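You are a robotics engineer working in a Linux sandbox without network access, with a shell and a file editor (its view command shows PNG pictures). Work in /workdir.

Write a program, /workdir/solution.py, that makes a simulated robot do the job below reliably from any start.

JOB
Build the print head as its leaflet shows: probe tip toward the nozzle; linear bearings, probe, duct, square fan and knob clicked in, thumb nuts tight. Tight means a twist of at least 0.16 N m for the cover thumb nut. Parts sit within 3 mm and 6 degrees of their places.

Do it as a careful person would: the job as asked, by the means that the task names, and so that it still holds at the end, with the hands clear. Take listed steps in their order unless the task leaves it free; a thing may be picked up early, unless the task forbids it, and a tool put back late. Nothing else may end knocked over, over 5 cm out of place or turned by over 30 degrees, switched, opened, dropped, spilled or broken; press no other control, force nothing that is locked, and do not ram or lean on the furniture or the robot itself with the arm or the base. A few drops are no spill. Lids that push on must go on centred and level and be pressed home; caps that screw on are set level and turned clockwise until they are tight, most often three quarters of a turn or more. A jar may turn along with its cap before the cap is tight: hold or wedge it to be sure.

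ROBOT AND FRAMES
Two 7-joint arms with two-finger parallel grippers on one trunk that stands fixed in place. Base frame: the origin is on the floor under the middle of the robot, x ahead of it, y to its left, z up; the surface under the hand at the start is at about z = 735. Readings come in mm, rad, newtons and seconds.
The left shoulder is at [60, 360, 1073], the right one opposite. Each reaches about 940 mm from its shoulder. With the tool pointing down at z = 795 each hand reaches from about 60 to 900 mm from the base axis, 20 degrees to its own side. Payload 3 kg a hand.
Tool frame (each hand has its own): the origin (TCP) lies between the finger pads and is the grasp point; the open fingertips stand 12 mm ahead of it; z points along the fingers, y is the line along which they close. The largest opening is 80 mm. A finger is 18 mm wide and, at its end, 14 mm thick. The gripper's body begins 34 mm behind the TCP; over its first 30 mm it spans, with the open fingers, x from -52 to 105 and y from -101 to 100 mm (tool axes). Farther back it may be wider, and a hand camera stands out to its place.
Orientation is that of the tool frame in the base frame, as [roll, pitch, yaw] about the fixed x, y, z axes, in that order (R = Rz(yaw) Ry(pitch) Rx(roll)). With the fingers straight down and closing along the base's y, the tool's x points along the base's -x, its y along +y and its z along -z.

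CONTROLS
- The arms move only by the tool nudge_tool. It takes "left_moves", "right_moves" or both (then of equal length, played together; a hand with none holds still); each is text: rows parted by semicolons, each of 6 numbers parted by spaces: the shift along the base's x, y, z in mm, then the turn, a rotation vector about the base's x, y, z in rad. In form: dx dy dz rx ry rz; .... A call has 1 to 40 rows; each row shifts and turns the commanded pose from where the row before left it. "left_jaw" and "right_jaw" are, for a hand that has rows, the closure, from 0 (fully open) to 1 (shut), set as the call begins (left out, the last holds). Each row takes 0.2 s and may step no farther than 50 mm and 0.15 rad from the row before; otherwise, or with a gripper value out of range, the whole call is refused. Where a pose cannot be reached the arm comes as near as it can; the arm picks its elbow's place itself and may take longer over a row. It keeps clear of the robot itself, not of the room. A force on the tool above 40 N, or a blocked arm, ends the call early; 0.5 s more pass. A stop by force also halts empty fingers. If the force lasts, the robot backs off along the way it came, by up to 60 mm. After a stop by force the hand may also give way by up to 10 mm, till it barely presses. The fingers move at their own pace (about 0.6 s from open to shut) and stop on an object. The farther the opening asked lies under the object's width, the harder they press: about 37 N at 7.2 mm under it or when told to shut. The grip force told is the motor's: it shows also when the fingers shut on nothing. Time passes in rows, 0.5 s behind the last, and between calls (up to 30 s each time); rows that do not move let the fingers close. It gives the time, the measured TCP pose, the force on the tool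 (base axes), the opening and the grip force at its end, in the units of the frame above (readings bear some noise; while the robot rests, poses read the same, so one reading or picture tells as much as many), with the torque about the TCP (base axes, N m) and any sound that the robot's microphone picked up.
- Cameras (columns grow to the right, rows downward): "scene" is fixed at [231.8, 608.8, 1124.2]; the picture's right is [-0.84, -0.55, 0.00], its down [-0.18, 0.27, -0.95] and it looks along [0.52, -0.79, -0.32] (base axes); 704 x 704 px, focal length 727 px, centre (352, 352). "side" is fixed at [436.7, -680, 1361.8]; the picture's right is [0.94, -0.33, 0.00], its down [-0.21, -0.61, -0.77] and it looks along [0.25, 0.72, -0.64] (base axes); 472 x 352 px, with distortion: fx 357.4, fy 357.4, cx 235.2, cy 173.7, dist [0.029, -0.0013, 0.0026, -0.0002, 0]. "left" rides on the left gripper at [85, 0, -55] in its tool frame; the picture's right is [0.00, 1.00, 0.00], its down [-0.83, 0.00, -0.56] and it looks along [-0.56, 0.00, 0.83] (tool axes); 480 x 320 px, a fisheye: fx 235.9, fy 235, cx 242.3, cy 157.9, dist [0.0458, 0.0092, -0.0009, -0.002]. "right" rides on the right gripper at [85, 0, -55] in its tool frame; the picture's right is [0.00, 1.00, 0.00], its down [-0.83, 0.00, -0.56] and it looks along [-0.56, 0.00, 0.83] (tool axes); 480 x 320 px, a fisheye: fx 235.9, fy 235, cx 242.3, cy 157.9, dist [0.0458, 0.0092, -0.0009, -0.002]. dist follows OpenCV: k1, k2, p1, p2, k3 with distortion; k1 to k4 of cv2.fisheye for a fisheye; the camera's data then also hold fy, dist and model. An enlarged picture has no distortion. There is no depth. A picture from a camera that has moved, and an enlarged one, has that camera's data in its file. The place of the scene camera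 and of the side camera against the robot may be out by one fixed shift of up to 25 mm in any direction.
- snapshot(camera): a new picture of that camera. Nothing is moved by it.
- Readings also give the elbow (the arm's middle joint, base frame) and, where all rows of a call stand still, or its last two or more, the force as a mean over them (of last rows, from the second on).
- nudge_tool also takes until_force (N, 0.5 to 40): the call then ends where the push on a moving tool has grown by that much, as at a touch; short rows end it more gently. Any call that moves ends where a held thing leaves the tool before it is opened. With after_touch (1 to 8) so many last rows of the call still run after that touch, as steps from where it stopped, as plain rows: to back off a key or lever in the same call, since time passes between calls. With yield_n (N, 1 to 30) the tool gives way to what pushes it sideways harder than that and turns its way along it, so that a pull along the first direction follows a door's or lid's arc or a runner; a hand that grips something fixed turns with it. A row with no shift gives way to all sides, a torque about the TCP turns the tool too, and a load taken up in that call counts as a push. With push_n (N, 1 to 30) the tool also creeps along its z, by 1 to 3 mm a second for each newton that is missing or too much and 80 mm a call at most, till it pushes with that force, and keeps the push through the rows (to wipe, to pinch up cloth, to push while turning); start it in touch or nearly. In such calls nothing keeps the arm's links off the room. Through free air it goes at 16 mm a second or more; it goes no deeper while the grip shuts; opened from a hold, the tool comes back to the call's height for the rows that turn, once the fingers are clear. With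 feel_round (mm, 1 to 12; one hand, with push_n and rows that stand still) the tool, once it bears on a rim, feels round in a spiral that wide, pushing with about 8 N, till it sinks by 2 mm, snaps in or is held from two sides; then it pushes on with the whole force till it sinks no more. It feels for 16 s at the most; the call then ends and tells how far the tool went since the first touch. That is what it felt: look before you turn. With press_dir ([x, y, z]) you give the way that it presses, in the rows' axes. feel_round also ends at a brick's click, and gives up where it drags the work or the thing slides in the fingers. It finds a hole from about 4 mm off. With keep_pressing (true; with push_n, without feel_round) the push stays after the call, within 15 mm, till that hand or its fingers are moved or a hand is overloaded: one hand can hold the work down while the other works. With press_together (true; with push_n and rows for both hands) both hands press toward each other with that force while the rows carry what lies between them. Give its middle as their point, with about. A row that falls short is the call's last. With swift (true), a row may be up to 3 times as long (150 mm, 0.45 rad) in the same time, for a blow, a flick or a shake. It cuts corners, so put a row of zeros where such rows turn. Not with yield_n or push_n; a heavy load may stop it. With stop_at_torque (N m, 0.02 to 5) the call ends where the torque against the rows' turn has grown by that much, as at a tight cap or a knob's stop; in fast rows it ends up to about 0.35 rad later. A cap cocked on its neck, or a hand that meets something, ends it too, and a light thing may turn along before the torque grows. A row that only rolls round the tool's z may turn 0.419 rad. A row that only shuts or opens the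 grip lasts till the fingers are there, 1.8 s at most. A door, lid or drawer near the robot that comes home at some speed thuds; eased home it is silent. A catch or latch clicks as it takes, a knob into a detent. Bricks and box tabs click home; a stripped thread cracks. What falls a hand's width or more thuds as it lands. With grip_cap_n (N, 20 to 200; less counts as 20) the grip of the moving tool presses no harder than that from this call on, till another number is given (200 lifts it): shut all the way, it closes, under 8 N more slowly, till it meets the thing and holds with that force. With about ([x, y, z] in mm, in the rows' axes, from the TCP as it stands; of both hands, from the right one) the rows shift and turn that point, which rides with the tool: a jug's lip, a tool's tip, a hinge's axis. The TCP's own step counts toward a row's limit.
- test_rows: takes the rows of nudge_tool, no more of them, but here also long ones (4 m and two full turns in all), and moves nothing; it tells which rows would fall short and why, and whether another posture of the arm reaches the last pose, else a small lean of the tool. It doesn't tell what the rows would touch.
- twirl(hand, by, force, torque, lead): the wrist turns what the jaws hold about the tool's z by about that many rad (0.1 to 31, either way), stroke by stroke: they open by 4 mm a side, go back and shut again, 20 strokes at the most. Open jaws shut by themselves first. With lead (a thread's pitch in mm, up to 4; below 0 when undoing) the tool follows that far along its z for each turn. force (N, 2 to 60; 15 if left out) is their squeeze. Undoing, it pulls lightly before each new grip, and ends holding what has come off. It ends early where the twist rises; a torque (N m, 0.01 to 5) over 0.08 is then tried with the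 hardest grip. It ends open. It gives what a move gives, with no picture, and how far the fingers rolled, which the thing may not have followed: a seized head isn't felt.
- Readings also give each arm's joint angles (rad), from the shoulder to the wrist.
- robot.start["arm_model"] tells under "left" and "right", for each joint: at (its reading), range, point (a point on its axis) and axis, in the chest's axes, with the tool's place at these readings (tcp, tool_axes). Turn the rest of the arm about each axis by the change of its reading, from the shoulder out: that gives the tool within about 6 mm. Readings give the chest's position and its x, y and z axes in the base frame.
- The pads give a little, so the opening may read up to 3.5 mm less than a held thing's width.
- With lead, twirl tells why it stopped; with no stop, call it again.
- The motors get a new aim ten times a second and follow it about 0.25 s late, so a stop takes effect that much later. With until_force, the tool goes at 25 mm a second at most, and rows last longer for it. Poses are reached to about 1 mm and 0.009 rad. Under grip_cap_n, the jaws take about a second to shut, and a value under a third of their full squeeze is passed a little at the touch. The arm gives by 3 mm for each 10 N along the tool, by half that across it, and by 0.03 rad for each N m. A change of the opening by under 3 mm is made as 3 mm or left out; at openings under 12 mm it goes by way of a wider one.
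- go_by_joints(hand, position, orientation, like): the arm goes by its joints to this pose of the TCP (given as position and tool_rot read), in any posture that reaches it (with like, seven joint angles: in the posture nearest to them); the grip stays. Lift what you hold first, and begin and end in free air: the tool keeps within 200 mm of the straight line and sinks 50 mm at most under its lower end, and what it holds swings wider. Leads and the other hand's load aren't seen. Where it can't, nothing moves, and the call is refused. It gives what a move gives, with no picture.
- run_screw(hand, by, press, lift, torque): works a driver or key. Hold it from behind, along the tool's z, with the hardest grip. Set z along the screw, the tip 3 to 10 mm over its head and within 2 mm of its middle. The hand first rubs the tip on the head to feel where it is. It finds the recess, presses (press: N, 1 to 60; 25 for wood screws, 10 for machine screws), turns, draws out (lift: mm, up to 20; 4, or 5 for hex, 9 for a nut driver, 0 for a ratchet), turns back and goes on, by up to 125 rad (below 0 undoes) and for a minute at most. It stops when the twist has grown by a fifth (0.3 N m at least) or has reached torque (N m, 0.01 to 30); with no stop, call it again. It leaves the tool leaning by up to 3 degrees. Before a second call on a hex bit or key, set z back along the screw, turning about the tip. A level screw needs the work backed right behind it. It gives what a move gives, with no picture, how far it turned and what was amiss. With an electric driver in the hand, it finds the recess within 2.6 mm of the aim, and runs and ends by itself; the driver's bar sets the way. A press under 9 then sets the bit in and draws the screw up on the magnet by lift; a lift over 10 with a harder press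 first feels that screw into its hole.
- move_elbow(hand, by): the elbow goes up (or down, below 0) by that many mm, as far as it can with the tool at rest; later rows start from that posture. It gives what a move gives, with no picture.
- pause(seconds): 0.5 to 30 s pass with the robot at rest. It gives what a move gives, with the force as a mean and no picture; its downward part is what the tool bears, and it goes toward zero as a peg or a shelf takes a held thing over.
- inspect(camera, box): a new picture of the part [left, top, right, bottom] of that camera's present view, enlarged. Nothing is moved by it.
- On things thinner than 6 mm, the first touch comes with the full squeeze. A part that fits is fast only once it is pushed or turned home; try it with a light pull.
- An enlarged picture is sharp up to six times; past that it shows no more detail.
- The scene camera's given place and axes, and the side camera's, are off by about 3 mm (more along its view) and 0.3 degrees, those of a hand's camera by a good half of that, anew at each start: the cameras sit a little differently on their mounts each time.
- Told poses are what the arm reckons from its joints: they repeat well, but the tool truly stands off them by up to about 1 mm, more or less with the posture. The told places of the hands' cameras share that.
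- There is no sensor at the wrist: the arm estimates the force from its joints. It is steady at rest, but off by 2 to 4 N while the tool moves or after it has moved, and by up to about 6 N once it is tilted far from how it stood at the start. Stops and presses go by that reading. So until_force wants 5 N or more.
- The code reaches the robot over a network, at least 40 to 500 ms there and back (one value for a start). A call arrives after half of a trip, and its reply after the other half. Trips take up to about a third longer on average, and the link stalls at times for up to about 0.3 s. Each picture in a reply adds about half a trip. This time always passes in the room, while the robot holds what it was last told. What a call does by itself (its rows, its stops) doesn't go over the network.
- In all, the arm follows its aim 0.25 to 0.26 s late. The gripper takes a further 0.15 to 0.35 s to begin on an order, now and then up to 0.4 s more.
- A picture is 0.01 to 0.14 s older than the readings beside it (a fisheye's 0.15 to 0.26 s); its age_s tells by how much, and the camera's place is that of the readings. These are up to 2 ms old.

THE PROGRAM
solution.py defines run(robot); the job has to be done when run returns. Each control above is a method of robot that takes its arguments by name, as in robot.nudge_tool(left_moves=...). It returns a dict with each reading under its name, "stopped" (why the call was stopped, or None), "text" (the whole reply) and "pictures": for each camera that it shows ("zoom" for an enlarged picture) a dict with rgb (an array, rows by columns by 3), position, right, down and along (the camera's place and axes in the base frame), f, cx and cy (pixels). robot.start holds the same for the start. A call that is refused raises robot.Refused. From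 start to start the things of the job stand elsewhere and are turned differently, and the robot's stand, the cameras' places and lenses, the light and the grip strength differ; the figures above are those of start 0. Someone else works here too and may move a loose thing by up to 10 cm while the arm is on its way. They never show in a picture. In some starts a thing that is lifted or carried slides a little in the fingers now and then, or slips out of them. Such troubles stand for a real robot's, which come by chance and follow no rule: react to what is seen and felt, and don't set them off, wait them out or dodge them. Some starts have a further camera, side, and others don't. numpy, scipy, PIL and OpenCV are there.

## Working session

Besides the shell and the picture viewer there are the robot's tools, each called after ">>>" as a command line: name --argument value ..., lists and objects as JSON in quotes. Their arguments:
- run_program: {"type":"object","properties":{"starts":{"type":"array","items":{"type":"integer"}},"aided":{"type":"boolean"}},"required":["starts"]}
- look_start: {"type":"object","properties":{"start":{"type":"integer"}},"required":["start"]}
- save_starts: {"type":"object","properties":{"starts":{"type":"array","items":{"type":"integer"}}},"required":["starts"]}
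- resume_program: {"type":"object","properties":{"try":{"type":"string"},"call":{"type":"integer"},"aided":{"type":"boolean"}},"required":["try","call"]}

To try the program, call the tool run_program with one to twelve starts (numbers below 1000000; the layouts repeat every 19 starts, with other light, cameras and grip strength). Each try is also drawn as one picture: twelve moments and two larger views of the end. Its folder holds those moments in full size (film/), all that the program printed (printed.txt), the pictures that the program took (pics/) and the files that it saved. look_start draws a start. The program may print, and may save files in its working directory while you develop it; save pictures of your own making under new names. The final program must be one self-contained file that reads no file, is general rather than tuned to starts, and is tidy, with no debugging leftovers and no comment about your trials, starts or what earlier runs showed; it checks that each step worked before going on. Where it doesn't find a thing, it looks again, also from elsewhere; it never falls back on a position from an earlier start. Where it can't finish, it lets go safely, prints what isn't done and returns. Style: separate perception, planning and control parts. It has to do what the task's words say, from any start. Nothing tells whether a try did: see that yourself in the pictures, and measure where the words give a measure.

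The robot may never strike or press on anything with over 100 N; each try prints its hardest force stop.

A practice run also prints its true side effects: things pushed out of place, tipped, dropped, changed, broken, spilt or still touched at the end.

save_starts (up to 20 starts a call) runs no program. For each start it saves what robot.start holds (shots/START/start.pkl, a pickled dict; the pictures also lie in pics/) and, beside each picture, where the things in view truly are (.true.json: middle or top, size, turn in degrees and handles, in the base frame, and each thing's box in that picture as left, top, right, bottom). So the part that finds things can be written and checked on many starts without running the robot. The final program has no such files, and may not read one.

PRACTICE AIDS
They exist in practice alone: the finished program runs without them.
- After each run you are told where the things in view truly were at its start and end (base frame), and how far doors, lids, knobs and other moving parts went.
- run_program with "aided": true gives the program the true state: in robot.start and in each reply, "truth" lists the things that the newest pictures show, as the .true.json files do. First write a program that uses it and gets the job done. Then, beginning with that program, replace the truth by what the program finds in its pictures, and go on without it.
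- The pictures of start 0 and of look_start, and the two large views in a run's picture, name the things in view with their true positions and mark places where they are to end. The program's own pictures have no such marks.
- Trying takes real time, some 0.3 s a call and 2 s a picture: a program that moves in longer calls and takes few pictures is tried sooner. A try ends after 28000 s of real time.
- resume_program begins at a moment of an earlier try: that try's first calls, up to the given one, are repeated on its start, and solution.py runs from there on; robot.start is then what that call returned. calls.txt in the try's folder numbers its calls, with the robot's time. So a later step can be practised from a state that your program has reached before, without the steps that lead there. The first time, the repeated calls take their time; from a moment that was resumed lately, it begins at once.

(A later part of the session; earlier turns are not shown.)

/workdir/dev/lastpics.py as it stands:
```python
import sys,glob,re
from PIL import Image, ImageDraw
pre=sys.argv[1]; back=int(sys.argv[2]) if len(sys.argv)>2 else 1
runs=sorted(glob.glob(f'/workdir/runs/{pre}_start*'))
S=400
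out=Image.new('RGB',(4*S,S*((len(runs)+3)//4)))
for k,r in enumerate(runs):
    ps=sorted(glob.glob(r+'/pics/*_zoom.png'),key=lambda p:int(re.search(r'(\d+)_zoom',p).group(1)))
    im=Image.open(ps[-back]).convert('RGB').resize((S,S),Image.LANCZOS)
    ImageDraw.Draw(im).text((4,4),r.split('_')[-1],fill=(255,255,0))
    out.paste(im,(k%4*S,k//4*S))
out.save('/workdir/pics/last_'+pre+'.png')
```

>>> run_program --starts '[161,162,163,164,165,166,167,168,169,170,171,172]'

```text
start 161: the program ran to its end; ended at 991 s after 613 calls; force stops 0; side effects: none; picture: runs/044_start161/film.png
truly, at the start (base frame, mm): head carriage middle [530.0, -11.0, 767.0], turned -66.0 degrees; extruder motor middle [644.0, -148.0, 763.0], turned -85.0 degrees; extruder body middle [603.0, 153.0, 744.0], turned 6.0 degrees; drive gear middle [477.0, 113.0, 742.0], turned -135.0 degrees; idler wheel middle [483.0, 165.0, 740.0], turned -141.0 degrees; extruder cover middle [398.0, 189.0, 738.0], turned -121.0 degrees; hot end middle [496.0, -177.0, 743.0], turned 18.0 degrees; round blower middle [526.0, -320.0, 742.0], turned 64.0 degrees; cover thumb nut middle [380.0, 74.0, 741.0], turned -1.0 degrees; cover thumb nut middle [460.0, -339.0, 741.0], turned -127.0 degrees; feed knob middle [327.0, 145.0, 740.0], turned -30.0 degrees; square fan middle [585.0, -222.0, 740.0], turned 178.0 degrees; air duct middle [431.0, -178.0, 746.0], turned -101.0 degrees; bed probe middle [497.0, -256.0, 741.0], turned 70.0 degrees; linear bearing middle [298.0, -92.0, 742.0], turned 50.0 degrees; linear bearing middle [392.0, -395.0, 742.0], turned -106.0 degrees
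truly, at the end (base frame, mm): head carriage middle [525.0, -3.0, 767.0], turned -80.0 degrees; extruder motor middle [546.0, 8.0, 769.0], turned 10.0 degrees; extruder body middle [545.0, 8.0, 774.0], turned -80.0 degrees; drive gear middle [545.0, 8.0, 774.0], turned -115.0 degrees; idler wheel middle [542.0, 25.0, 776.0], turned -48.0 degrees; extruder cover middle [545.0, 8.0, 786.0], turned -80.0 degrees; hot end middle [490.0, 7.0, 773.0], turned -80.0 degrees; round blower middle [500.0, -42.0, 748.0], turned -80.0 degrees; cover thumb nut middle [538.0, 50.0, 796.0], turned 61.0 degrees; cover thumb nut middle [552.0, -33.0, 796.0], turned -124.0 degrees; feed knob middle [546.0, 8.0, 796.0], turned -70.0 degrees; square fan middle [502.0, 9.0, 787.0], turned 100.0 degrees; air duct middle [462.0, -27.0, 753.0], turned -80.0 degrees; bed probe middle [481.0, 41.0, 755.0], turned -81.0 degrees; linear bearing middle [581.0, 45.0, 748.0], turned 100.0 degrees; linear bearing middle [591.0, -14.0, 748.0], turned -80.0 degrees
Trying again: the duct is not where it was seen
The print head is built.

start 162: the program ran to its end; ended at 1135 s after 643 calls; force stops 0; side effects: none; picture: runs/044_start162/film.png
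truly, at the start (base frame, mm): head carriage middle [521.0, -99.0, 767.0], turned -93.0 degrees; extruder motor middle [593.0, -244.0, 763.0], turned -173.0 degrees; extruder body middle [415.0, 64.0, 744.0], turned -20.0 degrees; drive gear middle [387.0, -77.0, 742.0], turned -4.0 degrees; idler wheel middle [674.0, -8.0, 740.0], turned 165.0 degrees; extruder cover middle [600.0, 56.0, 738.0], turned -165.0 degrees; hot end middle [489.0, -355.0, 743.0], turned -166.0 degrees; round blower middle [415.0, -419.0, 742.0], turned -69.0 degrees; cover thumb nut middle [451.0, 162.0, 741.0], turned 138.0 degrees; cover thumb nut middle [378.0, 139.0, 741.0], turned 141.0 degrees; feed knob middle [665.0, -123.0, 740.0], turned 81.0 degrees; square fan middle [675.0, -297.0, 740.0], turned 151.0 degrees; air duct middle [470.0, -238.0, 746.0], turned -82.0 degrees; bed probe middle [356.0, -197.0, 741.0], turned -54.0 degrees; linear bearing middle [355.0, -110.0, 742.0], turned -97.0 degrees; linear bearing middle [554.0, -434.0, 742.0], turned -16.0 degrees
truly, at the end (base frame, mm): head carriage middle [516.0, -89.0, 767.0], turned -108.0 degrees; extruder motor middle [540.0, -88.0, 769.0], turned 162.0 degrees; extruder body middle [539.0, -89.0, 774.0], turned -108.0 degrees; drive gear middle [539.0, -88.0, 774.0], turned 28.0 degrees; idler wheel middle [544.0, -72.0, 776.0], turned -68.0 degrees; extruder cover middle [539.0, -89.0, 786.0], turned -108.0 degrees; hot end middle [489.0, -64.0, 773.0], turned -108.0 degrees; round blower middle [475.0, -113.0, 748.0], turned -108.0 degrees; cover thumb nut middle [527.0, -129.0, 796.0], turned 151.0 degrees; cover thumb nut middle [552.0, -49.0, 796.0], turned -157.0 degrees; feed knob middle [540.0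, -88.0, 796.0], turned 112.0 degrees; square fan middle [502.0, -68.0, 787.0], turned -18.0 degrees; air duct middle [449.0, -82.0, 753.0], turned -107.0 degrees; bed probe middle [497.0, -30.0, 755.0], turned -108.0 degrees; linear bearing middle [588.0, -72.0, 748.0], turned 72.0 degrees; linear bearing middle [569.0, -130.0, 748.0], turned 72.0 degrees
Trying again: the bearing slid in the fingers
Trying again: the left hand stopped in row 5 (left hand): the held thing left the tool; the commanded pose is now the measured one
The print head is built.

start 163: the program ran to its end; ended at 1101 s after 684 calls; force stops 0; side effects: none; picture: runs/044_start163/film.png
truly, at the start (base frame, mm): head carriage middle [605.0, 83.0, 767.0], turned -1.0 degrees; extruder motor middle [451.0, 347.0, 763.0], turned -152.0 degrees; extruder body middle [559.0, 268.0, 744.0], turned -100.0 degrees; drive gear middle [376.0, 311.0, 742.0], turned -165.0 degrees; idler wheel middle [653.0, 258.0, 740.0], turned -170.0 degrees; extruder cover middle [461.0, 268.0, 738.0], turned 172.0 degrees; hot end middle [511.0, -93.0, 743.0], turned 179.0 degrees; round blower middle [370.0, 110.0, 742.0], turned -166.0 degrees; cover thumb nut middle [444.0, 117.0, 741.0], turned 26.0 degrees; cover thumb nut middle [361.0, 195.0, 741.0], turned 147.0 degrees; feed knob middle [418.0, 205.0, 740.0], turned 37.0 degrees; square fan middle [443.0, -197.0, 740.0], turned 5.0 degrees; air duct middle [494.0, 3.0, 746.0], turned -98.0 degrees; bed probe middle [434.0, 47.0, 741.0], turned 31.0 degrees; linear bearing middle [339.0, 265.0, 742.0], turned -164.0 degrees; linear bearing middle [369.0, 11.0, 742.0], turned -121.0 degrees
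truly, at the end (base frame, mm): head carriage middle [608.0, 78.0, 767.0], turned -14.0 degrees; extruder motor middle [606.0, 101.0, 769.0], turned -104.0 degrees; extruder body middle [606.0, 101.0, 774.0], turned -15.0 degrees; drive gear middle [606.0, 101.0, 774.0], turned 180.0 degrees; idler wheel middle [590.0, 105.0, 776.0], turned 133.0 degrees; extruder cover middle [606.0, 101.0, 786.0], turned 166.0 degrees; hot end middle [584.0, 50.0, 773.0], turned -14.0 degrees; round blower middle [634.0, 39.0, 748.0], turned -14.0 degrees; cover thumb nut middle [565.0, 112.0, 796.0], turned 61.0 degrees; cover thumb nut middle [646.0, 91.0, 796.0], turned -81.0 degrees; feed knob middle [606.0, 101.0, 796.0], turned 152.0 degrees; square fan middle [588.0, 62.0, 787.0], turned -14.0 degrees; air duct middle [604.0, 10.0, 753.0], turned -13.0 degrees; bed probe middle [550.0, 56.0, 755.0], turned -14.0 degrees; linear bearing middle [587.0, 148.0, 748.0], turned 165.0 degrees; linear bearing middle [645.0, 133.0, 748.0], turned 165.0 degrees
The print head is built.

start 164: the program ran to its end; ended at 1115 s after 625 calls; force stops 0; side effects: none; picture: runs/044_start164/film.png
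truly, at the start (base frame, mm): head carriage middle [600.0, 11.0, 767.0], turned -91.0 degrees; extruder motor middle [736.0, 175.0, 763.0], turned 72.0 degrees; extruder body middle [617.0, 229.0, 744.0], turned 42.0 degrees; drive gear middle [481.0, 196.0, 742.0], turned 107.0 degrees; idler wheel middle [406.0, 39.0, 740.0], turned -50.0 degrees; extruder cover middle [453.0, 267.0, 738.0], turned 139.0 degrees; hot end middle [593.0, -157.0, 743.0], turned 134.0 degrees; round blower middle [571.0, -255.0, 742.0], turned 144.0 degrees; cover thumb nut middle [488.0, 48.0, 741.0], turned -114.0 degrees; cover thumb nut middle [468.0, 136.0, 741.0], turned 12.0 degrees; feed knob middle [561.0, 113.0, 740.0], turned 35.0 degrees; square fan middle [741.0, -46.0, 740.0], turned 173.0 degrees; air duct middle [531.0, -143.0, 746.0], turned -126.0 degrees; bed probe middle [435.0, -283.0, 741.0], turned 0.0 degrees; linear bearing middle [667.0, -160.0, 742.0], turned -144.0 degrees; linear bearing middle [652.0, -279.0, 742.0], turned -4.0 degrees
truly, at the end (base frame, mm): head carriage middle [606.0, 17.0, 767.0], turned -104.0 degrees; extruder motor middle [630.0, 20.0, 769.0], turned 76.0 degrees; extruder body middle [629.0, 20.0, 774.0], turned -104.0 degrees; drive gear middle [630.0, 20.0, 774.0], turned 103.0 degrees; idler wheel middle [633.0, 36.0, 776.0], turned 17.0 degrees; extruder cover middle [629.0, 20.0, 786.0], turned 76.0 degrees; hot end middle [578.0, 41.0, 773.0], turned -104.0 degrees; round blower middle [567.0, -9.0, 748.0], turned -104.0 degrees; cover thumb nut middle [619.0, -21.0, 796.0], turned -160.0 degrees; cover thumb nut middle [640.0, 60.0, 796.0], turned 17.0 degrees; feed knob middle [630.0, 20.0, 796.0], turned -64.0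 degrees; square fan middle [591.0, 38.0, 787.0], turned 166.0 degrees; air duct middle [539.0, 21.0, 753.0], turned -105.0 degrees; bed probe middle [584.0, 75.0, 755.0], turned -104.0 degrees; linear bearing middle [676.0, 39.0, 748.0], turned -104.0 degrees; linear bearing middle [662.0, -19.0, 748.0], turned 76.0 degrees
Trying again: the extruder body slid in the fingers
The print head is built.

start 165: the program ran to its end; ended at 1349 s after 800 calls; force stops 1, the hardest at 40 N; side effects: none; picture: runs/044_start165/film.png
truly, at the start (base frame, mm): head carriage middle [779.0, -14.0, 767.0], turned -126.0 degrees; extruder motor middle [657.0, 243.0, 763.0], turned -165.0 degrees; extruder body middle [822.0, 227.0, 744.0], turned 171.0 degrees; drive gear middle [599.0, 287.0, 742.0], turned 95.0 degrees; idler wheel middle [557.0, 295.0, 740.0], turned -87.0 degrees; extruder cover middle [541.0, 167.0, 738.0], turned -170.0 degrees; hot end middle [711.0, 142.0, 743.0], turned 165.0 degrees; round blower middle [674.0, -235.0, 742.0], turned -24.0 degrees; cover thumb nut middle [619.0, 110.0, 741.0], turned -48.0 degrees; cover thumb nut middle [559.0, 71.0, 741.0], turned -149.0 degrees; feed knob middle [485.0, 97.0, 740.0], turned -116.0 degrees; square fan middle [633.0, -51.0, 740.0], turned -117.0 degrees; air duct middle [632.0, -157.0, 746.0], turned -68.0 degrees; bed probe middle [648.0, -332.0, 741.0], turned -137.0 degrees; linear bearing middle [560.0, -79.0, 742.0], turned -100.0 degrees; linear bearing middle [693.0, -297.0, 742.0], turned 77.0 degrees
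truly, at the end (base frame, mm): head carriage middle [696.0, 4.0, 767.0], turned -146.0 degrees; extruder motor middle [715.0, -9.0, 769.0], turned 124.0 degrees; extruder body middle [715.0, -9.0, 774.0], turned -146.0 degrees; drive gear middle [715.0, -9.0, 774.0], turned 133.0 degrees; idler wheel middle [729.0, 1.0, 776.0], turned -113.0 degrees; extruder cover middle [715.0, -9.0, 786.0], turned 34.0 degrees; hot end middle [691.0, 41.0, 773.0], turned -146.0 degrees; round blower middle [650.0, 11.0, 748.0], turned -146.0 degrees; cover thumb nut middle [750.0, 14.0, 796.0], turned -153.0 degrees; cover thumb nut middle [680.0, -33.0, 796.0], turned 29.0 degrees; feed knob middle [715.0, -9.0, 796.0], turned 68.0 degrees; square fan middle [698.0, 30.0, 787.0], turned -146.0 degrees; air duct middle [648.0, 52.0, 753.0], turned -146.0 degrees; bed probe middle [718.0, 63.0, 755.0], turned -146.0 degrees; linear bearing middle [713.0, -60.0, 748.0], turned 34.0 degrees; linear bearing middle [763.0, -26.0, 748.0], turned 34.0 degrees
Trying again: the bearing did not go in as it was held
Trying again: the bearing did not go in as it was held
Trying again: the drive gear is not where it was seen
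The print head is built.

start 166: the program ran to its end; ended at 1044 s after 628 calls; force stops 0; side effects: none; picture: runs/044_start166/film.png
truly, at the start (base frame, mm): head carriage middle [553.0, -1.0, 767.0], turned 85.0 degrees; extruder motor middle [515.0, 275.0, 763.0], turned -41.0 degrees; extruder body middle [621.0, 179.0, 744.0], turned 11.0 degrees; drive gear middle [347.0, 142.0, 742.0], turned 32.0 degrees; idler wheel middle [480.0, 155.0, 740.0], turned 11.0 degrees; extruder cover middle [376.0, 248.0, 738.0], turned 119.0 degrees; hot end middle [641.0, -149.0, 743.0], turned -20.0 degrees; round blower middle [563.0, -296.0, 742.0], turned 146.0 degrees; cover thumb nut middle [532.0, 123.0, 741.0], turned -81.0 degrees; cover thumb nut middle [435.0, -141.0, 741.0], turned -179.0 degrees; feed knob middle [494.0, -128.0, 740.0], turned -161.0 degrees; square fan middle [414.0, 98.0, 740.0], turned -163.0 degrees; air duct middle [424.0, -28.0, 746.0], turned -126.0 degrees; bed probe middle [683.0, -270.0, 741.0], turned -43.0 degrees; linear bearing middle [402.0, 26.0, 742.0], turned -70.0 degrees; linear bearing middle [498.0, -172.0, 742.0], turned 16.0 degrees
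truly, at the end (base frame, mm): head carriage middle [562.0, 0.0, 767.0], turned 82.0 degrees; extruder motor middle [539.0, -5.0, 769.0], turned -97.0 degrees; extruder body middle [539.0, -5.0, 774.0], turned 82.0 degrees; drive gear middle [539.0, -5.0, 774.0], turned 124.0 degrees; idler wheel middle [537.0, -22.0, 776.0], turned 41.0 degrees; extruder cover middle [539.0, -5.0, 786.0], turned 83.0 degrees; hot end middle [592.0, -20.0, 773.0], turned 83.0 degrees; round blower middle [597.0, 31.0, 748.0], turned 82.0 degrees; cover thumb nut middle [545.0, 37.0, 796.0], turned -126.0 degrees; cover thumb nut middle [534.0, -47.0, 796.0], turned -147.0 degrees; feed knob middle [539.0, -5.0, 796.0], turned -69.0 degrees; square fan middle [580.0, -18.0, 787.0], turned -98.0 degrees; air duct middle [629.0, 4.0, 753.0], turned 83.0 degrees; bed probe middle [591.0, -55.0, 755.0], turned 83.0 degrees; linear bearing middle [494.0, -29.0, 748.0], turned 82.0 degrees; linear bearing middle [502.0, 30.0, 748.0], turned 83.0 degrees
The print head is built.

start 167: the program ran to its end; ended at 1016 s after 630 calls; force stops 0; side effects: none; picture: runs/044_start167/film.png
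truly, at the start (base frame, mm): head carriage middle [521.0, 14.0, 767.0], turned -87.0 degrees; extruder motor middle [466.0, 241.0, 763.0], turned -61.0 degrees; extruder body middle [564.0, 188.0, 744.0], turned 170.0 degrees; drive gear middle [372.0, 5.0, 742.0], turned 87.0 degrees; idler wheel middle [405.0, 116.0, 740.0], turned -88.0 degrees; extruder cover middle [369.0, 228.0, 738.0], turned 8.0 degrees; hot end middle [548.0, -202.0, 743.0], turned -22.0 degrees; round blower middle [575.0, -316.0, 742.0], turned 136.0 degrees; cover thumb nut middle [384.0, 54.0, 741.0], turned 63.0 degrees; cover thumb nut middle [355.0, 142.0, 741.0], turned -33.0 degrees; feed knob middle [703.0, 24.0, 740.0], turned -157.0 degrees; square fan middle [614.0, -198.0, 740.0], turned -112.0 degrees; air duct middle [466.0, -162.0, 746.0], turned -89.0 degrees; bed probe middle [525.0, -100.0, 741.0], turned -127.0 degrees; linear bearing middle [523.0, 132.0, 742.0], turned 18.0 degrees; linear bearing middle [381.0, -304.0, 742.0], turned 100.0 degrees
truly, at the end (base frame, mm): head carriage middle [531.0, 17.0, 767.0], turned -94.0 degrees; extruder motor middle [554.0, 23.0, 769.0], turned 176.0 degrees; extruder body middle [553.0, 23.0, 774.0], turned -94.0 degrees; drive gear middle [554.0, 23.0, 774.0], turned -5.0 degrees; idler wheel middle [554.0, 40.0, 776.0], turned 7.0 degrees; extruder cover middle [553.0, 23.0, 786.0], turned 86.0 degrees; hot end middle [499.0, 35.0, 773.0], turned -94.0 degrees; round blower middle [498.0, -16.0, 748.0], turned -94.0 degrees; cover thumb nut middle [556.0, 65.0, 796.0], turned 91.0 degrees; cover thumb nut middle [550.0, -19.0, 796.0], turned 26.0 degrees; feed knob middle [554.0, 23.0, 796.0], turned 90.0 degrees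; square fan middle [512.0, 34.0, 787.0], turned -4.0 degrees; air duct middle [464.0, 8.0, 753.0], turned -93.0 degrees; bed probe middle [498.0, 70.0, 755.0], turned -94.0 degrees; linear bearing middle [596.0, 50.0, 748.0], turned 86.0 degrees; linear bearing middle [592.0, -10.0, 748.0], turned 86.0 degrees
Trying again: the left hand stopped in row 4 (left hand): the held thing left the tool; the commanded pose is now the measured one
Trying again: the bearing is not where it was seen
The print head is built.

start 168: the program ran to its end; ended at 1038 s after 671 calls; force stops 0; side effects: none; picture: runs/044_start168/film.png
truly, at the start (base frame, mm): head carriage middle [527.0, 85.0, 767.0], turned -101.0 degrees; extruder motor middle [672.0, 74.0, 763.0], turned 18.0 degrees; extruder body middle [609.0, 274.0, 744.0], turned 59.0 degrees; drive gear middle [371.0, 233.0, 742.0], turned 88.0 degrees; idler wheel middle [385.0, 326.0, 740.0], turned 3.0 degrees; extruder cover middle [479.0, 299.0, 738.0], turned -124.0 degrees; hot end middle [619.0, -57.0, 743.0], turned -49.0 degrees; round blower middle [570.0, -247.0, 742.0], turned -70.0 degrees; cover thumb nut middle [380.0, 93.0, 741.0], turned -159.0 degrees; cover thumb nut middle [397.0, 148.0, 741.0], turned 112.0 degrees; feed knob middle [503.0, 201.0, 740.0], turned -4.0 degrees; square fan middle [630.0, -163.0, 740.0], turned -151.0 degrees; air duct middle [475.0, -95.0, 746.0], turned -119.0 degrees; bed probe middle [477.0, -225.0, 741.0], turned -173.0 degrees; linear bearing middle [522.0, -106.0, 742.0], turned 58.0 degrees; linear bearing middle [416.0, 192.0, 742.0], turned -75.0 degrees
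truly, at the end (base frame, mm): head carriage middle [528.0, 86.0, 767.0], turned -105.0 degrees; extruder motor middle [552.0, 88.0, 769.0], turned -105.0 degrees; extruder body middle [552.0, 89.0, 774.0], turned -105.0 degrees; drive gear middle [552.0, 88.0, 774.0], turned -27.0 degrees; idler wheel middle [556.0, 105.0, 776.0], turned 22.0 degrees; extruder cover middle [552.0, 88.0, 786.0], turned -105.0 degrees; hot end middle [501.0, 110.0, 773.0], turned -105.0 degrees; round blower middle [490.0, 60.0, 748.0], turned -105.0 degrees; cover thumb nut middle [541.0, 48.0, 796.0], turned 83.0 degrees; cover thumb nut middle [562.0, 129.0, 796.0], turned -22.0 degrees; feed knob middle [552.0, 88.0, 796.0], turned 31.0 degrees; square fan middle [513.0, 107.0, 787.0], turned -15.0 degrees; air duct middle [461.0, 91.0, 753.0], turned -105.0 degrees; bed probe middle [507.0, 145.0, 755.0], turned -105.0 degrees; linear bearing middle [599.0, 107.0, 748.0], turned 75.0 degrees; linear bearing middle [584.0, 49.0, 748.0], turned 75.0 degrees
Trying again: the right hand stopped in row 2 (right hand): the held thing left the tool; the commanded pose is now the measured one
Trying again: the cover slid in the fingers
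Trying again: the square fan slid in the fingers
The print head is built.

start 169: the program ran to its end; ended at 1056 s after 710 calls; force stops 0; side effects: none; picture: runs/044_start169/film.png
truly, at the start (base frame, mm): head carriage middle [531.0, 10.0, 767.0], turned -106.0 degrees; extruder motor middle [395.0, -52.0, 763.0], turned -25.0 degrees; extruder body middle [614.0, 207.0, 744.0], turned -76.0 degrees; drive gear middle [604.0, 117.0, 742.0], turned 90.0 degrees; idler wheel middle [621.0, -181.0, 740.0], turned 31.0 degrees; extruder cover middle [398.0, 240.0, 738.0], turned 103.0 degrees; hot end middle [700.0, 67.0, 743.0], turned 72.0 degrees; round blower middle [539.0, -168.0, 742.0], turned -116.0 degrees; cover thumb nut middle [680.0, 8.0, 741.0], turned -173.0 degrees; cover thumb nut middle [399.0, 128.0, 741.0], turned 99.0 degrees; feed knob middle [462.0, -302.0, 740.0], turned -1.0 degrees; square fan middle [524.0, -330.0, 740.0], turned -59.0 degrees; air duct middle [464.0, -109.0, 746.0], turned -99.0 degrees; bed probe middle [338.0, -185.0, 741.0], turned -63.0 degrees; linear bearing middle [454.0, 125.0, 742.0], turned 56.0 degrees; linear bearing middle [574.0, -248.0, 742.0], turned 36.0 degrees
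truly, at the end (base frame, mm): head carriage middle [536.0, 11.0, 767.0], turned -122.0 degrees; extruder motor middle [559.0, 6.0, 769.0], turned -122.0 degrees; extruder body middle [558.0, 6.0, 774.0], turned -122.0 degrees; drive gear middle [559.0, 6.0, 774.0], turned 67.0 degrees; idler wheel middle [567.0, 20.0, 776.0], turned 8.0 degrees; extruder cover middle [558.0, 6.0, 786.0], turned 58.0 degrees; hot end middle [516.0, 42.0, 773.0], turned -122.0 degrees; round blower middle [491.0, -2.0, 748.0], turned -122.0 degrees; cover thumb nut middle [536.0, -30.0, 796.0], turned -170.0 degrees; cover thumb nut middle [581.0, 42.0, 796.0], turned 118.0 degrees; feed knob middle [559.0, 6.0, 796.0], turned -33.0 degrees; square fan middle [527.0, 35.0, 787.0], turned 148.0 degrees; air duct middle [473.0, 35.0, 753.0], turned -122.0 degrees; bed probe middle [532.0, 73.0, 755.0], turned -122.0 degrees; linear bearing middle [577.0, -41.0, 748.0], turned 58.0 degrees; linear bearing middle [609.0, 10.0, 748.0], turned 58.0 degrees
The print head is built.

start 170: the program ran to its end; ended at 983 s after 668 calls; force stops 1, the hardest at 40 N; side effects: none; picture: runs/044_start170/film.png
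truly, at the start (base frame, mm): head carriage middle [626.0, 69.0, 767.0], turned 93.0 degrees; extruder motor middle [388.0, 283.0, 763.0], turned 46.0 degrees; extruder body middle [455.0, 172.0, 744.0], turned 50.0 degrees; drive gear middle [501.0, -22.0, 742.0], turned -118.0 degrees; idler wheel middle [348.0, 209.0, 740.0], turned 65.0 degrees; extruder cover middle [359.0, 131.0, 738.0], turned 113.0 degrees; hot end middle [687.0, 233.0, 743.0], turned -66.0 degrees; round blower middle [746.0, -170.0, 742.0], turned 62.0 degrees; cover thumb nut middle [516.0, 277.0, 741.0], turned 13.0 degrees; cover thumb nut middle [475.0, 86.0, 741.0], turned 116.0 degrees; feed knob middle [491.0, -80.0, 740.0], turned -122.0 degrees; square fan middle [442.0, -13.0, 740.0], turned 90.0 degrees; air duct middle [538.0, -41.0, 746.0], turned -98.0 degrees; bed probe middle [594.0, -111.0, 741.0], turned -11.0 degrees; linear bearing middle [644.0, -155.0, 742.0], turned -103.0 degrees; linear bearing middle [628.0, -202.0, 742.0], turned -92.0 degrees
truly, at the end (base frame, mm): head carriage middle [631.0, 56.0, 767.0], turned 75.0 degrees; extruder motor middle [608.0, 54.0, 769.0], turned -105.0 degrees; extruder body middle [608.0, 54.0, 774.0], turned 75.0 degrees; drive gear middle [608.0, 54.0, 774.0], turned 166.0 degrees; idler wheel middle [603.0, 38.0, 776.0], turned 126.0 degrees; extruder cover middle [608.0, 54.0, 786.0], turned 75.0 degrees; hot end middle [659.0, 32.0, 773.0], turned 74.0 degrees; round blower middle [671.0, 81.0, 748.0], turned 75.0 degrees; cover thumb nut middle [619.0, 95.0, 796.0], turned -58.0 degrees; cover thumb nut middle [597.0, 14.0, 796.0], turned 166.0 degrees; feed knob middle [608.0, 54.0, 796.0], turned -77.0 degrees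; square fan middle [646.0, 35.0, 787.0], turned 165.0 degrees; air duct middle [698.0, 51.0, 753.0], turned 75.0 degrees; bed probe middle [653.0, -3.0, 755.0], turned 75.0 degrees; linear bearing middle [576.0, 94.0, 748.0], turned 74.0 degrees; linear bearing middle [561.0, 36.0, 748.0], turned -105.0 degrees
Trying again: the bearing is not where it was seen
The print head is built.

start 171: the program ran to its end; ended at 1338 s after 689 calls; force stops 0; side effects: none; picture: runs/044_start171/film.png
truly, at the start (base frame, mm): head carriage middle [772.0, -65.0, 767.0], turned -89.0 degrees; extruder motor middle [667.0, 136.0, 763.0], turned -132.0 degrees; extruder body middle [540.0, 48.0, 744.0], turned 159.0 degrees; drive gear middle [651.0, 78.0, 742.0], turned 97.0 degrees; idler wheel middle [573.0, 120.0, 740.0], turned 176.0 degrees; extruder cover middle [802.0, 244.0, 738.0], turned 32.0 degrees; hot end middle [536.0, -344.0, 743.0], turned -14.0 degrees; round blower middle [720.0, -280.0, 742.0], turned 45.0 degrees; cover thumb nut middle [651.0, -151.0, 741.0], turned 43.0 degrees; cover thumb nut middle [647.0, 243.0, 741.0], turned 88.0 degrees; feed knob middle [732.0, 81.0, 740.0], turned 45.0 degrees; square fan middle [716.0, -190.0, 740.0], turned 3.0 degrees; air duct middle [623.0, -67.0, 746.0], turned -85.0 degrees; bed probe middle [614.0, -318.0, 741.0], turned 33.0 degrees; linear bearing middle [625.0, -2.0, 742.0], turned -132.0 degrees; linear bearing middle [501.0, -62.0, 742.0], turned -1.0 degrees
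truly, at the end (base frame, mm): head carriage middle [680.0, -25.0, 767.0], turned -130.0 degrees; extruder motor middle [702.0, -33.0, 769.0], turned -130.0 degrees; extruder body middle [702.0, -33.0, 774.0], turned -130.0 degrees; drive gear middle [702.0, -33.0, 774.0], turned 50.0 degrees; idler wheel middle [713.0, -20.0, 776.0], turned -123.0 degrees; extruder cover middle [702.0, -33.0, 786.0], turned -130.0 degrees; hot end middle [665.0, 9.0, 773.0], turned -130.0 degrees; round blower middle [633.0, -31.0, 748.0], turned -130.0 degrees; cover thumb nut middle [729.0, -1.0, 796.0], turned 113.0 degrees; cover thumb nut middle [675.0, -65.0, 796.0], turned 74.0 degrees; feed knob middle [702.0, -33.0, 796.0], turned 56.0 degrees; square fan middle [675.0, 0.0, 787.0], turned 50.0 degrees; air duct middle [621.0, 8.0, 753.0], turned -130.0 degrees; bed probe middle [685.0, 37.0, 755.0], turned 110.0 degrees; linear bearing middle [753.0, -36.0, 748.0], turned -130.0 degrees; linear bearing middle [714.0, -82.0, 748.0], turned -130.0 degrees
Trying again: the probe is not where it was seen
The print head is built.

start 172: the program ran to its end; ended at 1789 s after 854 calls; force stops 0; side effects: none; picture: runs/044_start172/film.png
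truly, at the start (base frame, mm): head carriage middle [554.0, 3.0, 767.0], turned -166.0 degrees; extruder motor middle [562.0, 244.0, 763.0], turned 95.0 degrees; extruder body middle [725.0, 222.0, 744.0], turned 79.0 degrees; drive gear middle [675.0, -88.0, 742.0], turned -151.0 degrees; idler wheel middle [401.0, 45.0, 740.0], turned -19.0 degrees; extruder cover middle [444.0, 239.0, 738.0], turned 77.0 degrees; hot end middle [683.0, 86.0, 743.0], turned 16.0 degrees; round blower middle [636.0, -209.0, 742.0], turned -4.0 degrees; cover thumb nut middle [528.0, -123.0, 741.0], turned -118.0 degrees; cover thumb nut middle [436.0, -54.0, 741.0], turned -180.0 degrees; feed knob middle [619.0, 186.0, 740.0], turned -78.0 degrees; square fan middle [737.0, -208.0, 740.0], turned -74.0 degrees; air duct middle [624.0, -124.0, 746.0], turned -65.0 degrees; bed probe middle [570.0, -300.0, 741.0], turned -56.0 degrees; linear bearing middle [591.0, 125.0, 742.0], turned 124.0 degrees; linear bearing middle [741.0, 3.0, 742.0], turned 92.0 degrees
truly, at the end (base frame, mm): head carriage middle [567.0, 8.0, 767.0], turned 177.0 degrees; extruder motor middle [574.0, -15.0, 769.0], turned 87.0 degrees; extruder body middle [573.0, -14.0, 774.0], turned 177.0 degrees; drive gear middle [574.0, -15.0, 774.0], turned -108.0 degrees; idler wheel middle [590.0, -15.0, 776.0], turned -172.0 degrees; extruder cover middle [573.0, -14.0, 786.0], turned -3.0 degrees; hot end middle [585.0, 40.0, 773.0], turned 177.0 degrees; round blower middle [534.0, 41.0, 748.0], turned 177.0 degrees; cover thumb nut middle [532.0, -12.0, 796.0], turned -156.0 degrees; cover thumb nut middle [615.0, -17.0, 796.0], turned 73.0 degrees; feed knob middle [574.0, -15.0, 796.0], turned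 -122.0 degrees; square fan middle [584.0, 27.0, 787.0], turned -93.0 degrees; air duct middle [557.0, 75.0, 753.0], turned 178.0 degrees; bed probe middle [620.0, 41.0, 755.0], turned 177.0 degrees; linear bearing middle [541.0, -54.0, 748.0], turned -3.0 degrees; linear bearing middle [602.0, -56.0, 749.0], turned -3.0 degrees
Trying again: the bearing is not where it was seen
Trying again: the blower slid in the fingers
Trying again: the blower did not go in as it was held
Trying again: the blower did not go in as it was held
Trying again: the drive gear is not in its seat
Trying again: the drive gear is not in its seat
The print head is built.
```

```bash
cd /workdir && ls runs | tail -15 && cmp solution.py dev/final_044.py && echo same && python3 dev/lastpics.py 044 && ls -la pics/last_044.png
```

```text
043_start158
043_start159
043_start160
044_start161
044_start162
044_start163
044_start164
044_start165
044_start166
044_start167
044_start168
044_start169
044_start170
044_start171
044_start172
same
-rw-r--r-- 1 agent agent 2513153 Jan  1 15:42 pics/last_044.png
```

View /workdir/pics/last_044.png

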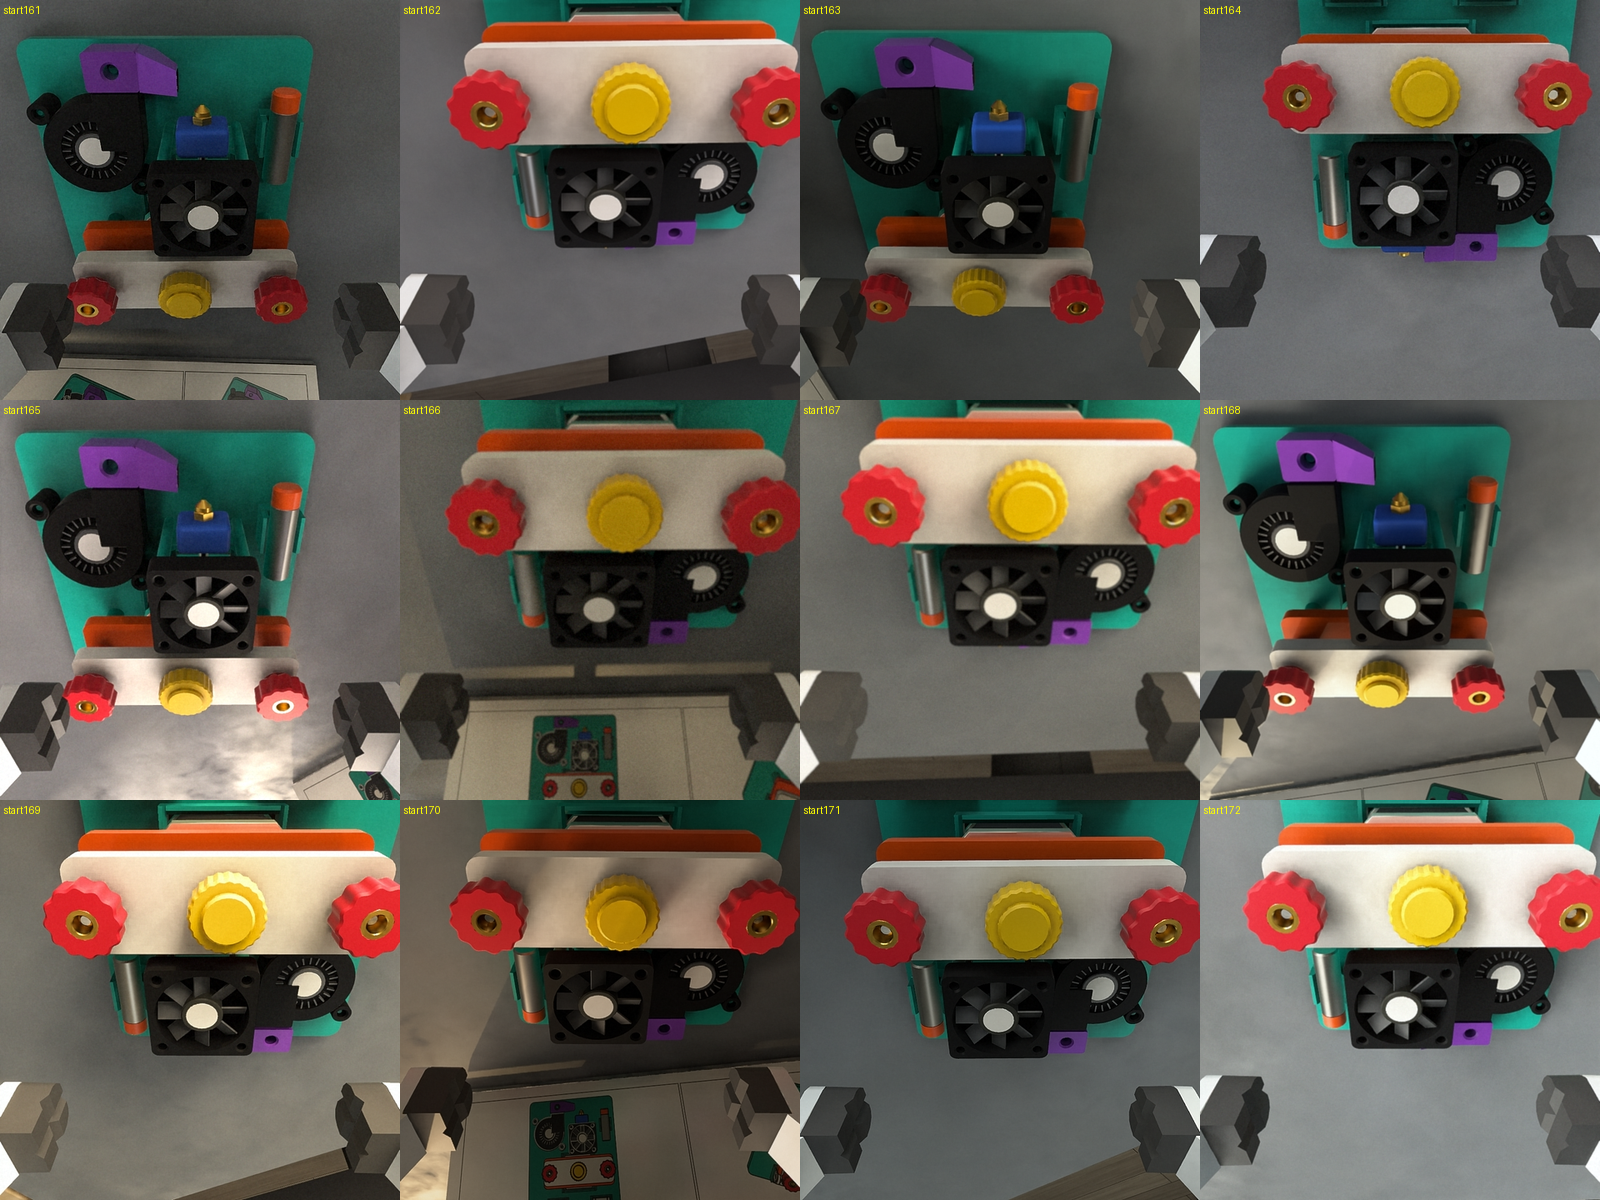

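```bash
cd /workdir && cat dev/lastpics.py; ls runs/044_start171; ls runs/044_start171/film; ls runs/044_start171/pics | tail -12; cat runs/044_start171/printed.txt | tail -30; echo ----; cat runs/044_start172/printed.txt | tail -40
```

```text
import sys,glob,re
from PIL import Image, ImageDraw
pre=sys.argv[1]; back=int(sys.argv[2]) if len(sys.argv)>2 else 1
runs=sorted(glob.glob(f'/workdir/runs/{pre}_start*'))
S=400
out=Image.new('RGB',(4*S,S*((len(runs)+3)//4)))
for k,r in enumerate(runs):
    ps=sorted(glob.glob(r+'/pics/*_zoom.png'),key=lambda p:int(re.search(r'(\d+)_zoom',p).group(1)))
    im=Image.open(ps[-back]).convert('RGB').resize((S,S),Image.LANCZOS)
    ImageDraw.Draw(im).text((4,4),r.split('_')[-1],fill=(255,255,0))
    out.paste(im,(k%4*S,k//4*S))
out.save('/workdir/pics/last_'+pre+'.png')
calls.txt
film
film.png
pics
printed.txt
solution.py
00_0s.png
01_39s.png
02_95s.png
03_139s.png
04_202s.png
05_326s.png
06_453s.png
07_702s.png
08_822s.png
09_961s.png
10_1187s.png
11_1338s.png
728_zoom.json
728_zoom.png
733_zoom.json
733_zoom.png
734_zoom.json
734_zoom.png
736_zoom.json
736_zoom.png
737_zoom.json
737_zoom.png
747_zoom.json
747_zoom.png
Trying again: the probe is not where it was seen
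The print head is built.
----
Trying again: the bearing is not where it was seen
Trying again: the blower slid in the fingers
Trying again: the blower did not go in as it was held
Trying again: the blower did not go in as it was held
Trying again: the drive gear is not in its seat
Trying again: the drive gear is not in its seat
The print head is built.
```

```bash
cd /workdir && cat dev/sheet.py; ls runs/044_start172/pics | grep png | tr '\n' ' ' | cut -c1-2500; echo; wc -l runs/044_start172/calls.txt; sed -n 1,140p runs/044_start172/calls.txt | cut -c1-110
```

```text
import sys
from PIL import Image, ImageDraw
run=sys.argv[1]; ns=sys.argv[2:]; S=300; C=min(4,len(ns)) if len(ns)%3 else 3
if len(ns)>9: C=6 if len(ns)%6==0 else 5; S=250
out=Image.new('RGB',(C*S,S*((len(ns)+C-1)//C)))
for k,n in enumerate(ns):
    im=Image.open(f'/workdir/runs/{run}/pics/{int(n):03d}_zoom.png').convert('RGB').resize((S,S),Image.LANCZOS)
    ImageDraw.Draw(im).text((4,4),n,fill=(255,255,0)); out.paste(im,(k%C*S,k//C*S))
out.save('/workdir/pics/sheet.png')
000_left.png 000_right.png 000_scene.png 000_side.png 005_zoom.png 007_zoom.png 010_zoom.png 012_zoom.png 015_zoom.png 016_zoom.png 022_zoom.png 025_zoom.png 027_zoom.png 030_zoom.png 032_zoom.png 033_zoom.png 036_zoom.png 037_right.png 039_zoom.png 041_right.png 043_zoom.png 045_right.png 048_zoom.png 049_right.png 052_zoom.png 053_right.png 056_zoom.png 057_right.png 064_zoom.png 065_left.png 069_zoom.png 070_left.png 073_zoom.png 074_left.png 077_zoom.png 078_left.png 080_zoom.png 081_left.png 084_zoom.png 085_left.png 090_zoom.png 094_zoom.png 100_zoom.png 101_zoom.png 104_zoom.png 105_zoom.png 114_zoom.png 121_zoom.png 127_zoom.png 131_zoom.png 136_zoom.png 137_zoom.png 140_zoom.png 141_zoom.png 151_zoom.png 153_zoom.png 157_zoom.png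 162_zoom.png 167_zoom.png 173_zoom.png 178_zoom.png 184_zoom.png 185_zoom.png 187_zoom.png 188_zoom.png 198_zoom.png 202_zoom.png 206_zoom.png 211_zoom.png 212_zoom.png 214_zoom.png 216_zoom.png 223_zoom.png 224_zoom.png 234_zoom.png 241_zoom.png 244_zoom.png 249_zoom.png 250_zoom.png 255_zoom.png 266_zoom.png 269_zoom.png 274_zoom.png 275_zoom.png 279_zoom.png 287_zoom.png 289_zoom.png 292_zoom.png 294_zoom.png 296_zoom.png 298_zoom.png 302_zoom.png 307_zoom.png 310_zoom.png 315_zoom.png 316_zoom.png 321_zoom.png 331_zoom.png 334_zoom.png 336_zoom.png 339_zoom.png 341_zoom.png 343_zoom.png 345_zoom.png 351_zoom.png 354_zoom.png 359_zoom.png 360_zoom.png 362_zoom.png 363_zoom.png 372_zoom.png 377_zoom.png 380_zoom.png 386_zoom.png 387_zoom.png 389_zoom.png 390_zoom.png 398_zoom.png 403_zoom.png 406_zoom.png 412_zoom.png 413_zoom.png 415_zoom.png 416_zoom.png 424_zoom.png 426_zoom.png 429_zoom.png 435_zoom.png 436_zoom.png 438_zoom.png 439_zoom.png 447_zoom.png 449_zoom.png 452_zoom.png 457_zoom.png 458_zoom.png 461_zoom.png 462_zoom.png 470_zoom.png 475_zoom.png 478_zoom.png 484_zoom.png 485_zoom.png 487_zoom.png 488_zoom.png 496_zoom.png 500_zoom.png 502_zoom.png 504_zoom.png 506_zoom.png 508_zoom.png 510_zoom.png 513_zoom.png 526_zoom.png 528_zoom.png 530_zoom.png 532_zoom.png 534_zoom.png 536_zoom.png 538_zoom.png 543_zoom.png 546_zoom.png 551_zoom.png 552_zoom.png 554_zoom.png 555_zoom.png 564_zoom.png 568_zoom.png 571_zoom.png 573_zoom.png 575_zoom.png 577_zoom.png 579_zoom.png 581_zoom.png 583_zoom.png 585_zoom.png 587_zoom.png 591_zoom.png 593_zoom.png 596_zoom.png 601_zoom.png 602_zoom.png 604_zoom.png 605_zoom.png 614_zoom.png 619_zoom.png 622_zoom.png 628_zoom.png 629_zoom.png 631_zoom.png 632_zoom.png 646_zoom.

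854 runs/044_start172/calls.txt
1 1.0 s nudge_tool
2 3.9 s nudge_tool
3 6.5 s nudge_tool
4 6.9 s inspect
5 10.1 s nudge_tool
6 10.6 s inspect
7 14.5 s nudge_tool
8 14.8 s inspect
9 18.3 s nudge_tool
10 18.6 s inspect
11 22.1 s nudge_tool
12 22.4 s inspect
13 23.0 s inspect
14 28.2 s nudge_tool
15 33.9 s nudge_tool
16 38.1 s nudge_tool
17 38.4 s inspect
18 41.7 s nudge_tool
19 42.1 s inspect
20 46.0 s nudge_tool
21 46.4 s inspect
22 49.9 s nudge_tool
23 50.3 s inspect
24 53.8 s nudge_tool
25 54.1 s inspect
26 54.8 s inspect
27 63.8 s nudge_tool
28 64.2 s inspect
29 66.0 s snapshot
30 68.7 s nudge_tool
31 69.1 s inspect
32 72.1 s snapshot
33 74.1 s nudge_tool
34 74.4 s inspect
35 78.8 s snapshot
36 81.4 s nudge_tool
37 81.8 s inspect
38 86.6 s snapshot
39 89.2 s nudge_tool
40 89.7 s inspect
41 92.5 s snapshot
42 94.5 s nudge_tool
43 94.9 s inspect
44 96.8 s snapshot
45 98.1 s nudge_tool
46 99.8 s move_elbow
47 102.9 s nudge_tool
48 106.0 s nudge_tool
49 106.3 s inspect
50 109.0 s snapshot
51 111.1 s move_elbow
52 113.5 s nudge_tool
53 113.9 s inspect
54 117.7 s snapshot
55 119.7 s nudge_tool
56 120.1 s inspect
57 124.0 s snapshot
58 126.6 s nudge_tool
59 127.0 s inspect
60 130.2 s snapshot
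61 132.0 s nudge_tool
62 132.3 s inspect
63 135.8 s snapshot
64 137.7 s nudge_tool
65 138.0 s inspect
66 140.7 s snapshot
67 148.2 s nudge_tool
68 150.3 s nudge_tool
69 156.0 s nudge_tool
70 156.4 s inspect
71 158.4 s nudge_tool
72 161.6 s nudge_tool
73 162.0 s inspect
74 165.7 s nudge_tool
75 167.7 s nudge_tool
76 169.0 s nudge_tool
77 173.9 s nudge_tool
78 174.3 s inspect
79 175.0 s inspect
80 177.0 s nudge_tool
81 177.4 s inspect
82 178.2 s inspect
83 180.2 s nudge_tool
84 181.9 s nudge_tool
85 183.7 s nudge_tool
86 186.0 s nudge_tool
87 187.6 s nudge_tool
88 189.4 s nudge_tool
89 191.0 s nudge_tool
90 191.4 s inspect
91 193.9 s nudge_tool
92 200.4 s nudge_tool
93 201.4 s nudge_tool
94 203.1 s nudge_tool
95 205.0 s nudge_tool
96 205.4 s inspect
97 207.7 s nudge_tool
98 212.6 s nudge_tool
99 214.2 s move_elbow
100 218.5 s nudge_tool
101 218.9 s inspect
102 220.9 s nudge_tool
103 224.0 s nudge_tool
104 224.4 s inspect
105 227.9 s nudge_tool
106 229.4 s nudge_tool
107 230.8 s nudge_tool
108 233.9 s nudge_tool
109 234.3 s inspect
110 235.1 s inspect
111 237.1 s nudge_tool
112 237.5 s inspect
113 238.3 s inspect
114 240.5 s nudge_tool
115 242.2 s nudge_tool
116 243.9 s nudge_tool
117 247.4 s nudge_tool
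118 252.0 s nudge_tool
119 253.6 s nudge_tool
120 255.5 s nudge_tool
121 257.2 s nudge_tool
122 257.7 s inspect
123 261.3 s nudge_tool
124 261.6 s inspect
125 264.3 s nudge_tool
126 267.4 s nudge_tool
127 267.8 s inspect
128 270.0 s nudge_tool
129 272.0 s nudge_tool
130 273.6 s move_elbow
131 278.2 s nudge_tool
132 278.6 s inspect
133 282.4 s nudge_tool
134 283.5 s nudge_tool
135 284.8 s nudge_tool
136 285.1 s inspect
137 286.8 s nudge_tool
138 289.7 s nudge_tool
139 291.4 s move_elbow
140 299.2 s nudge_tool
```

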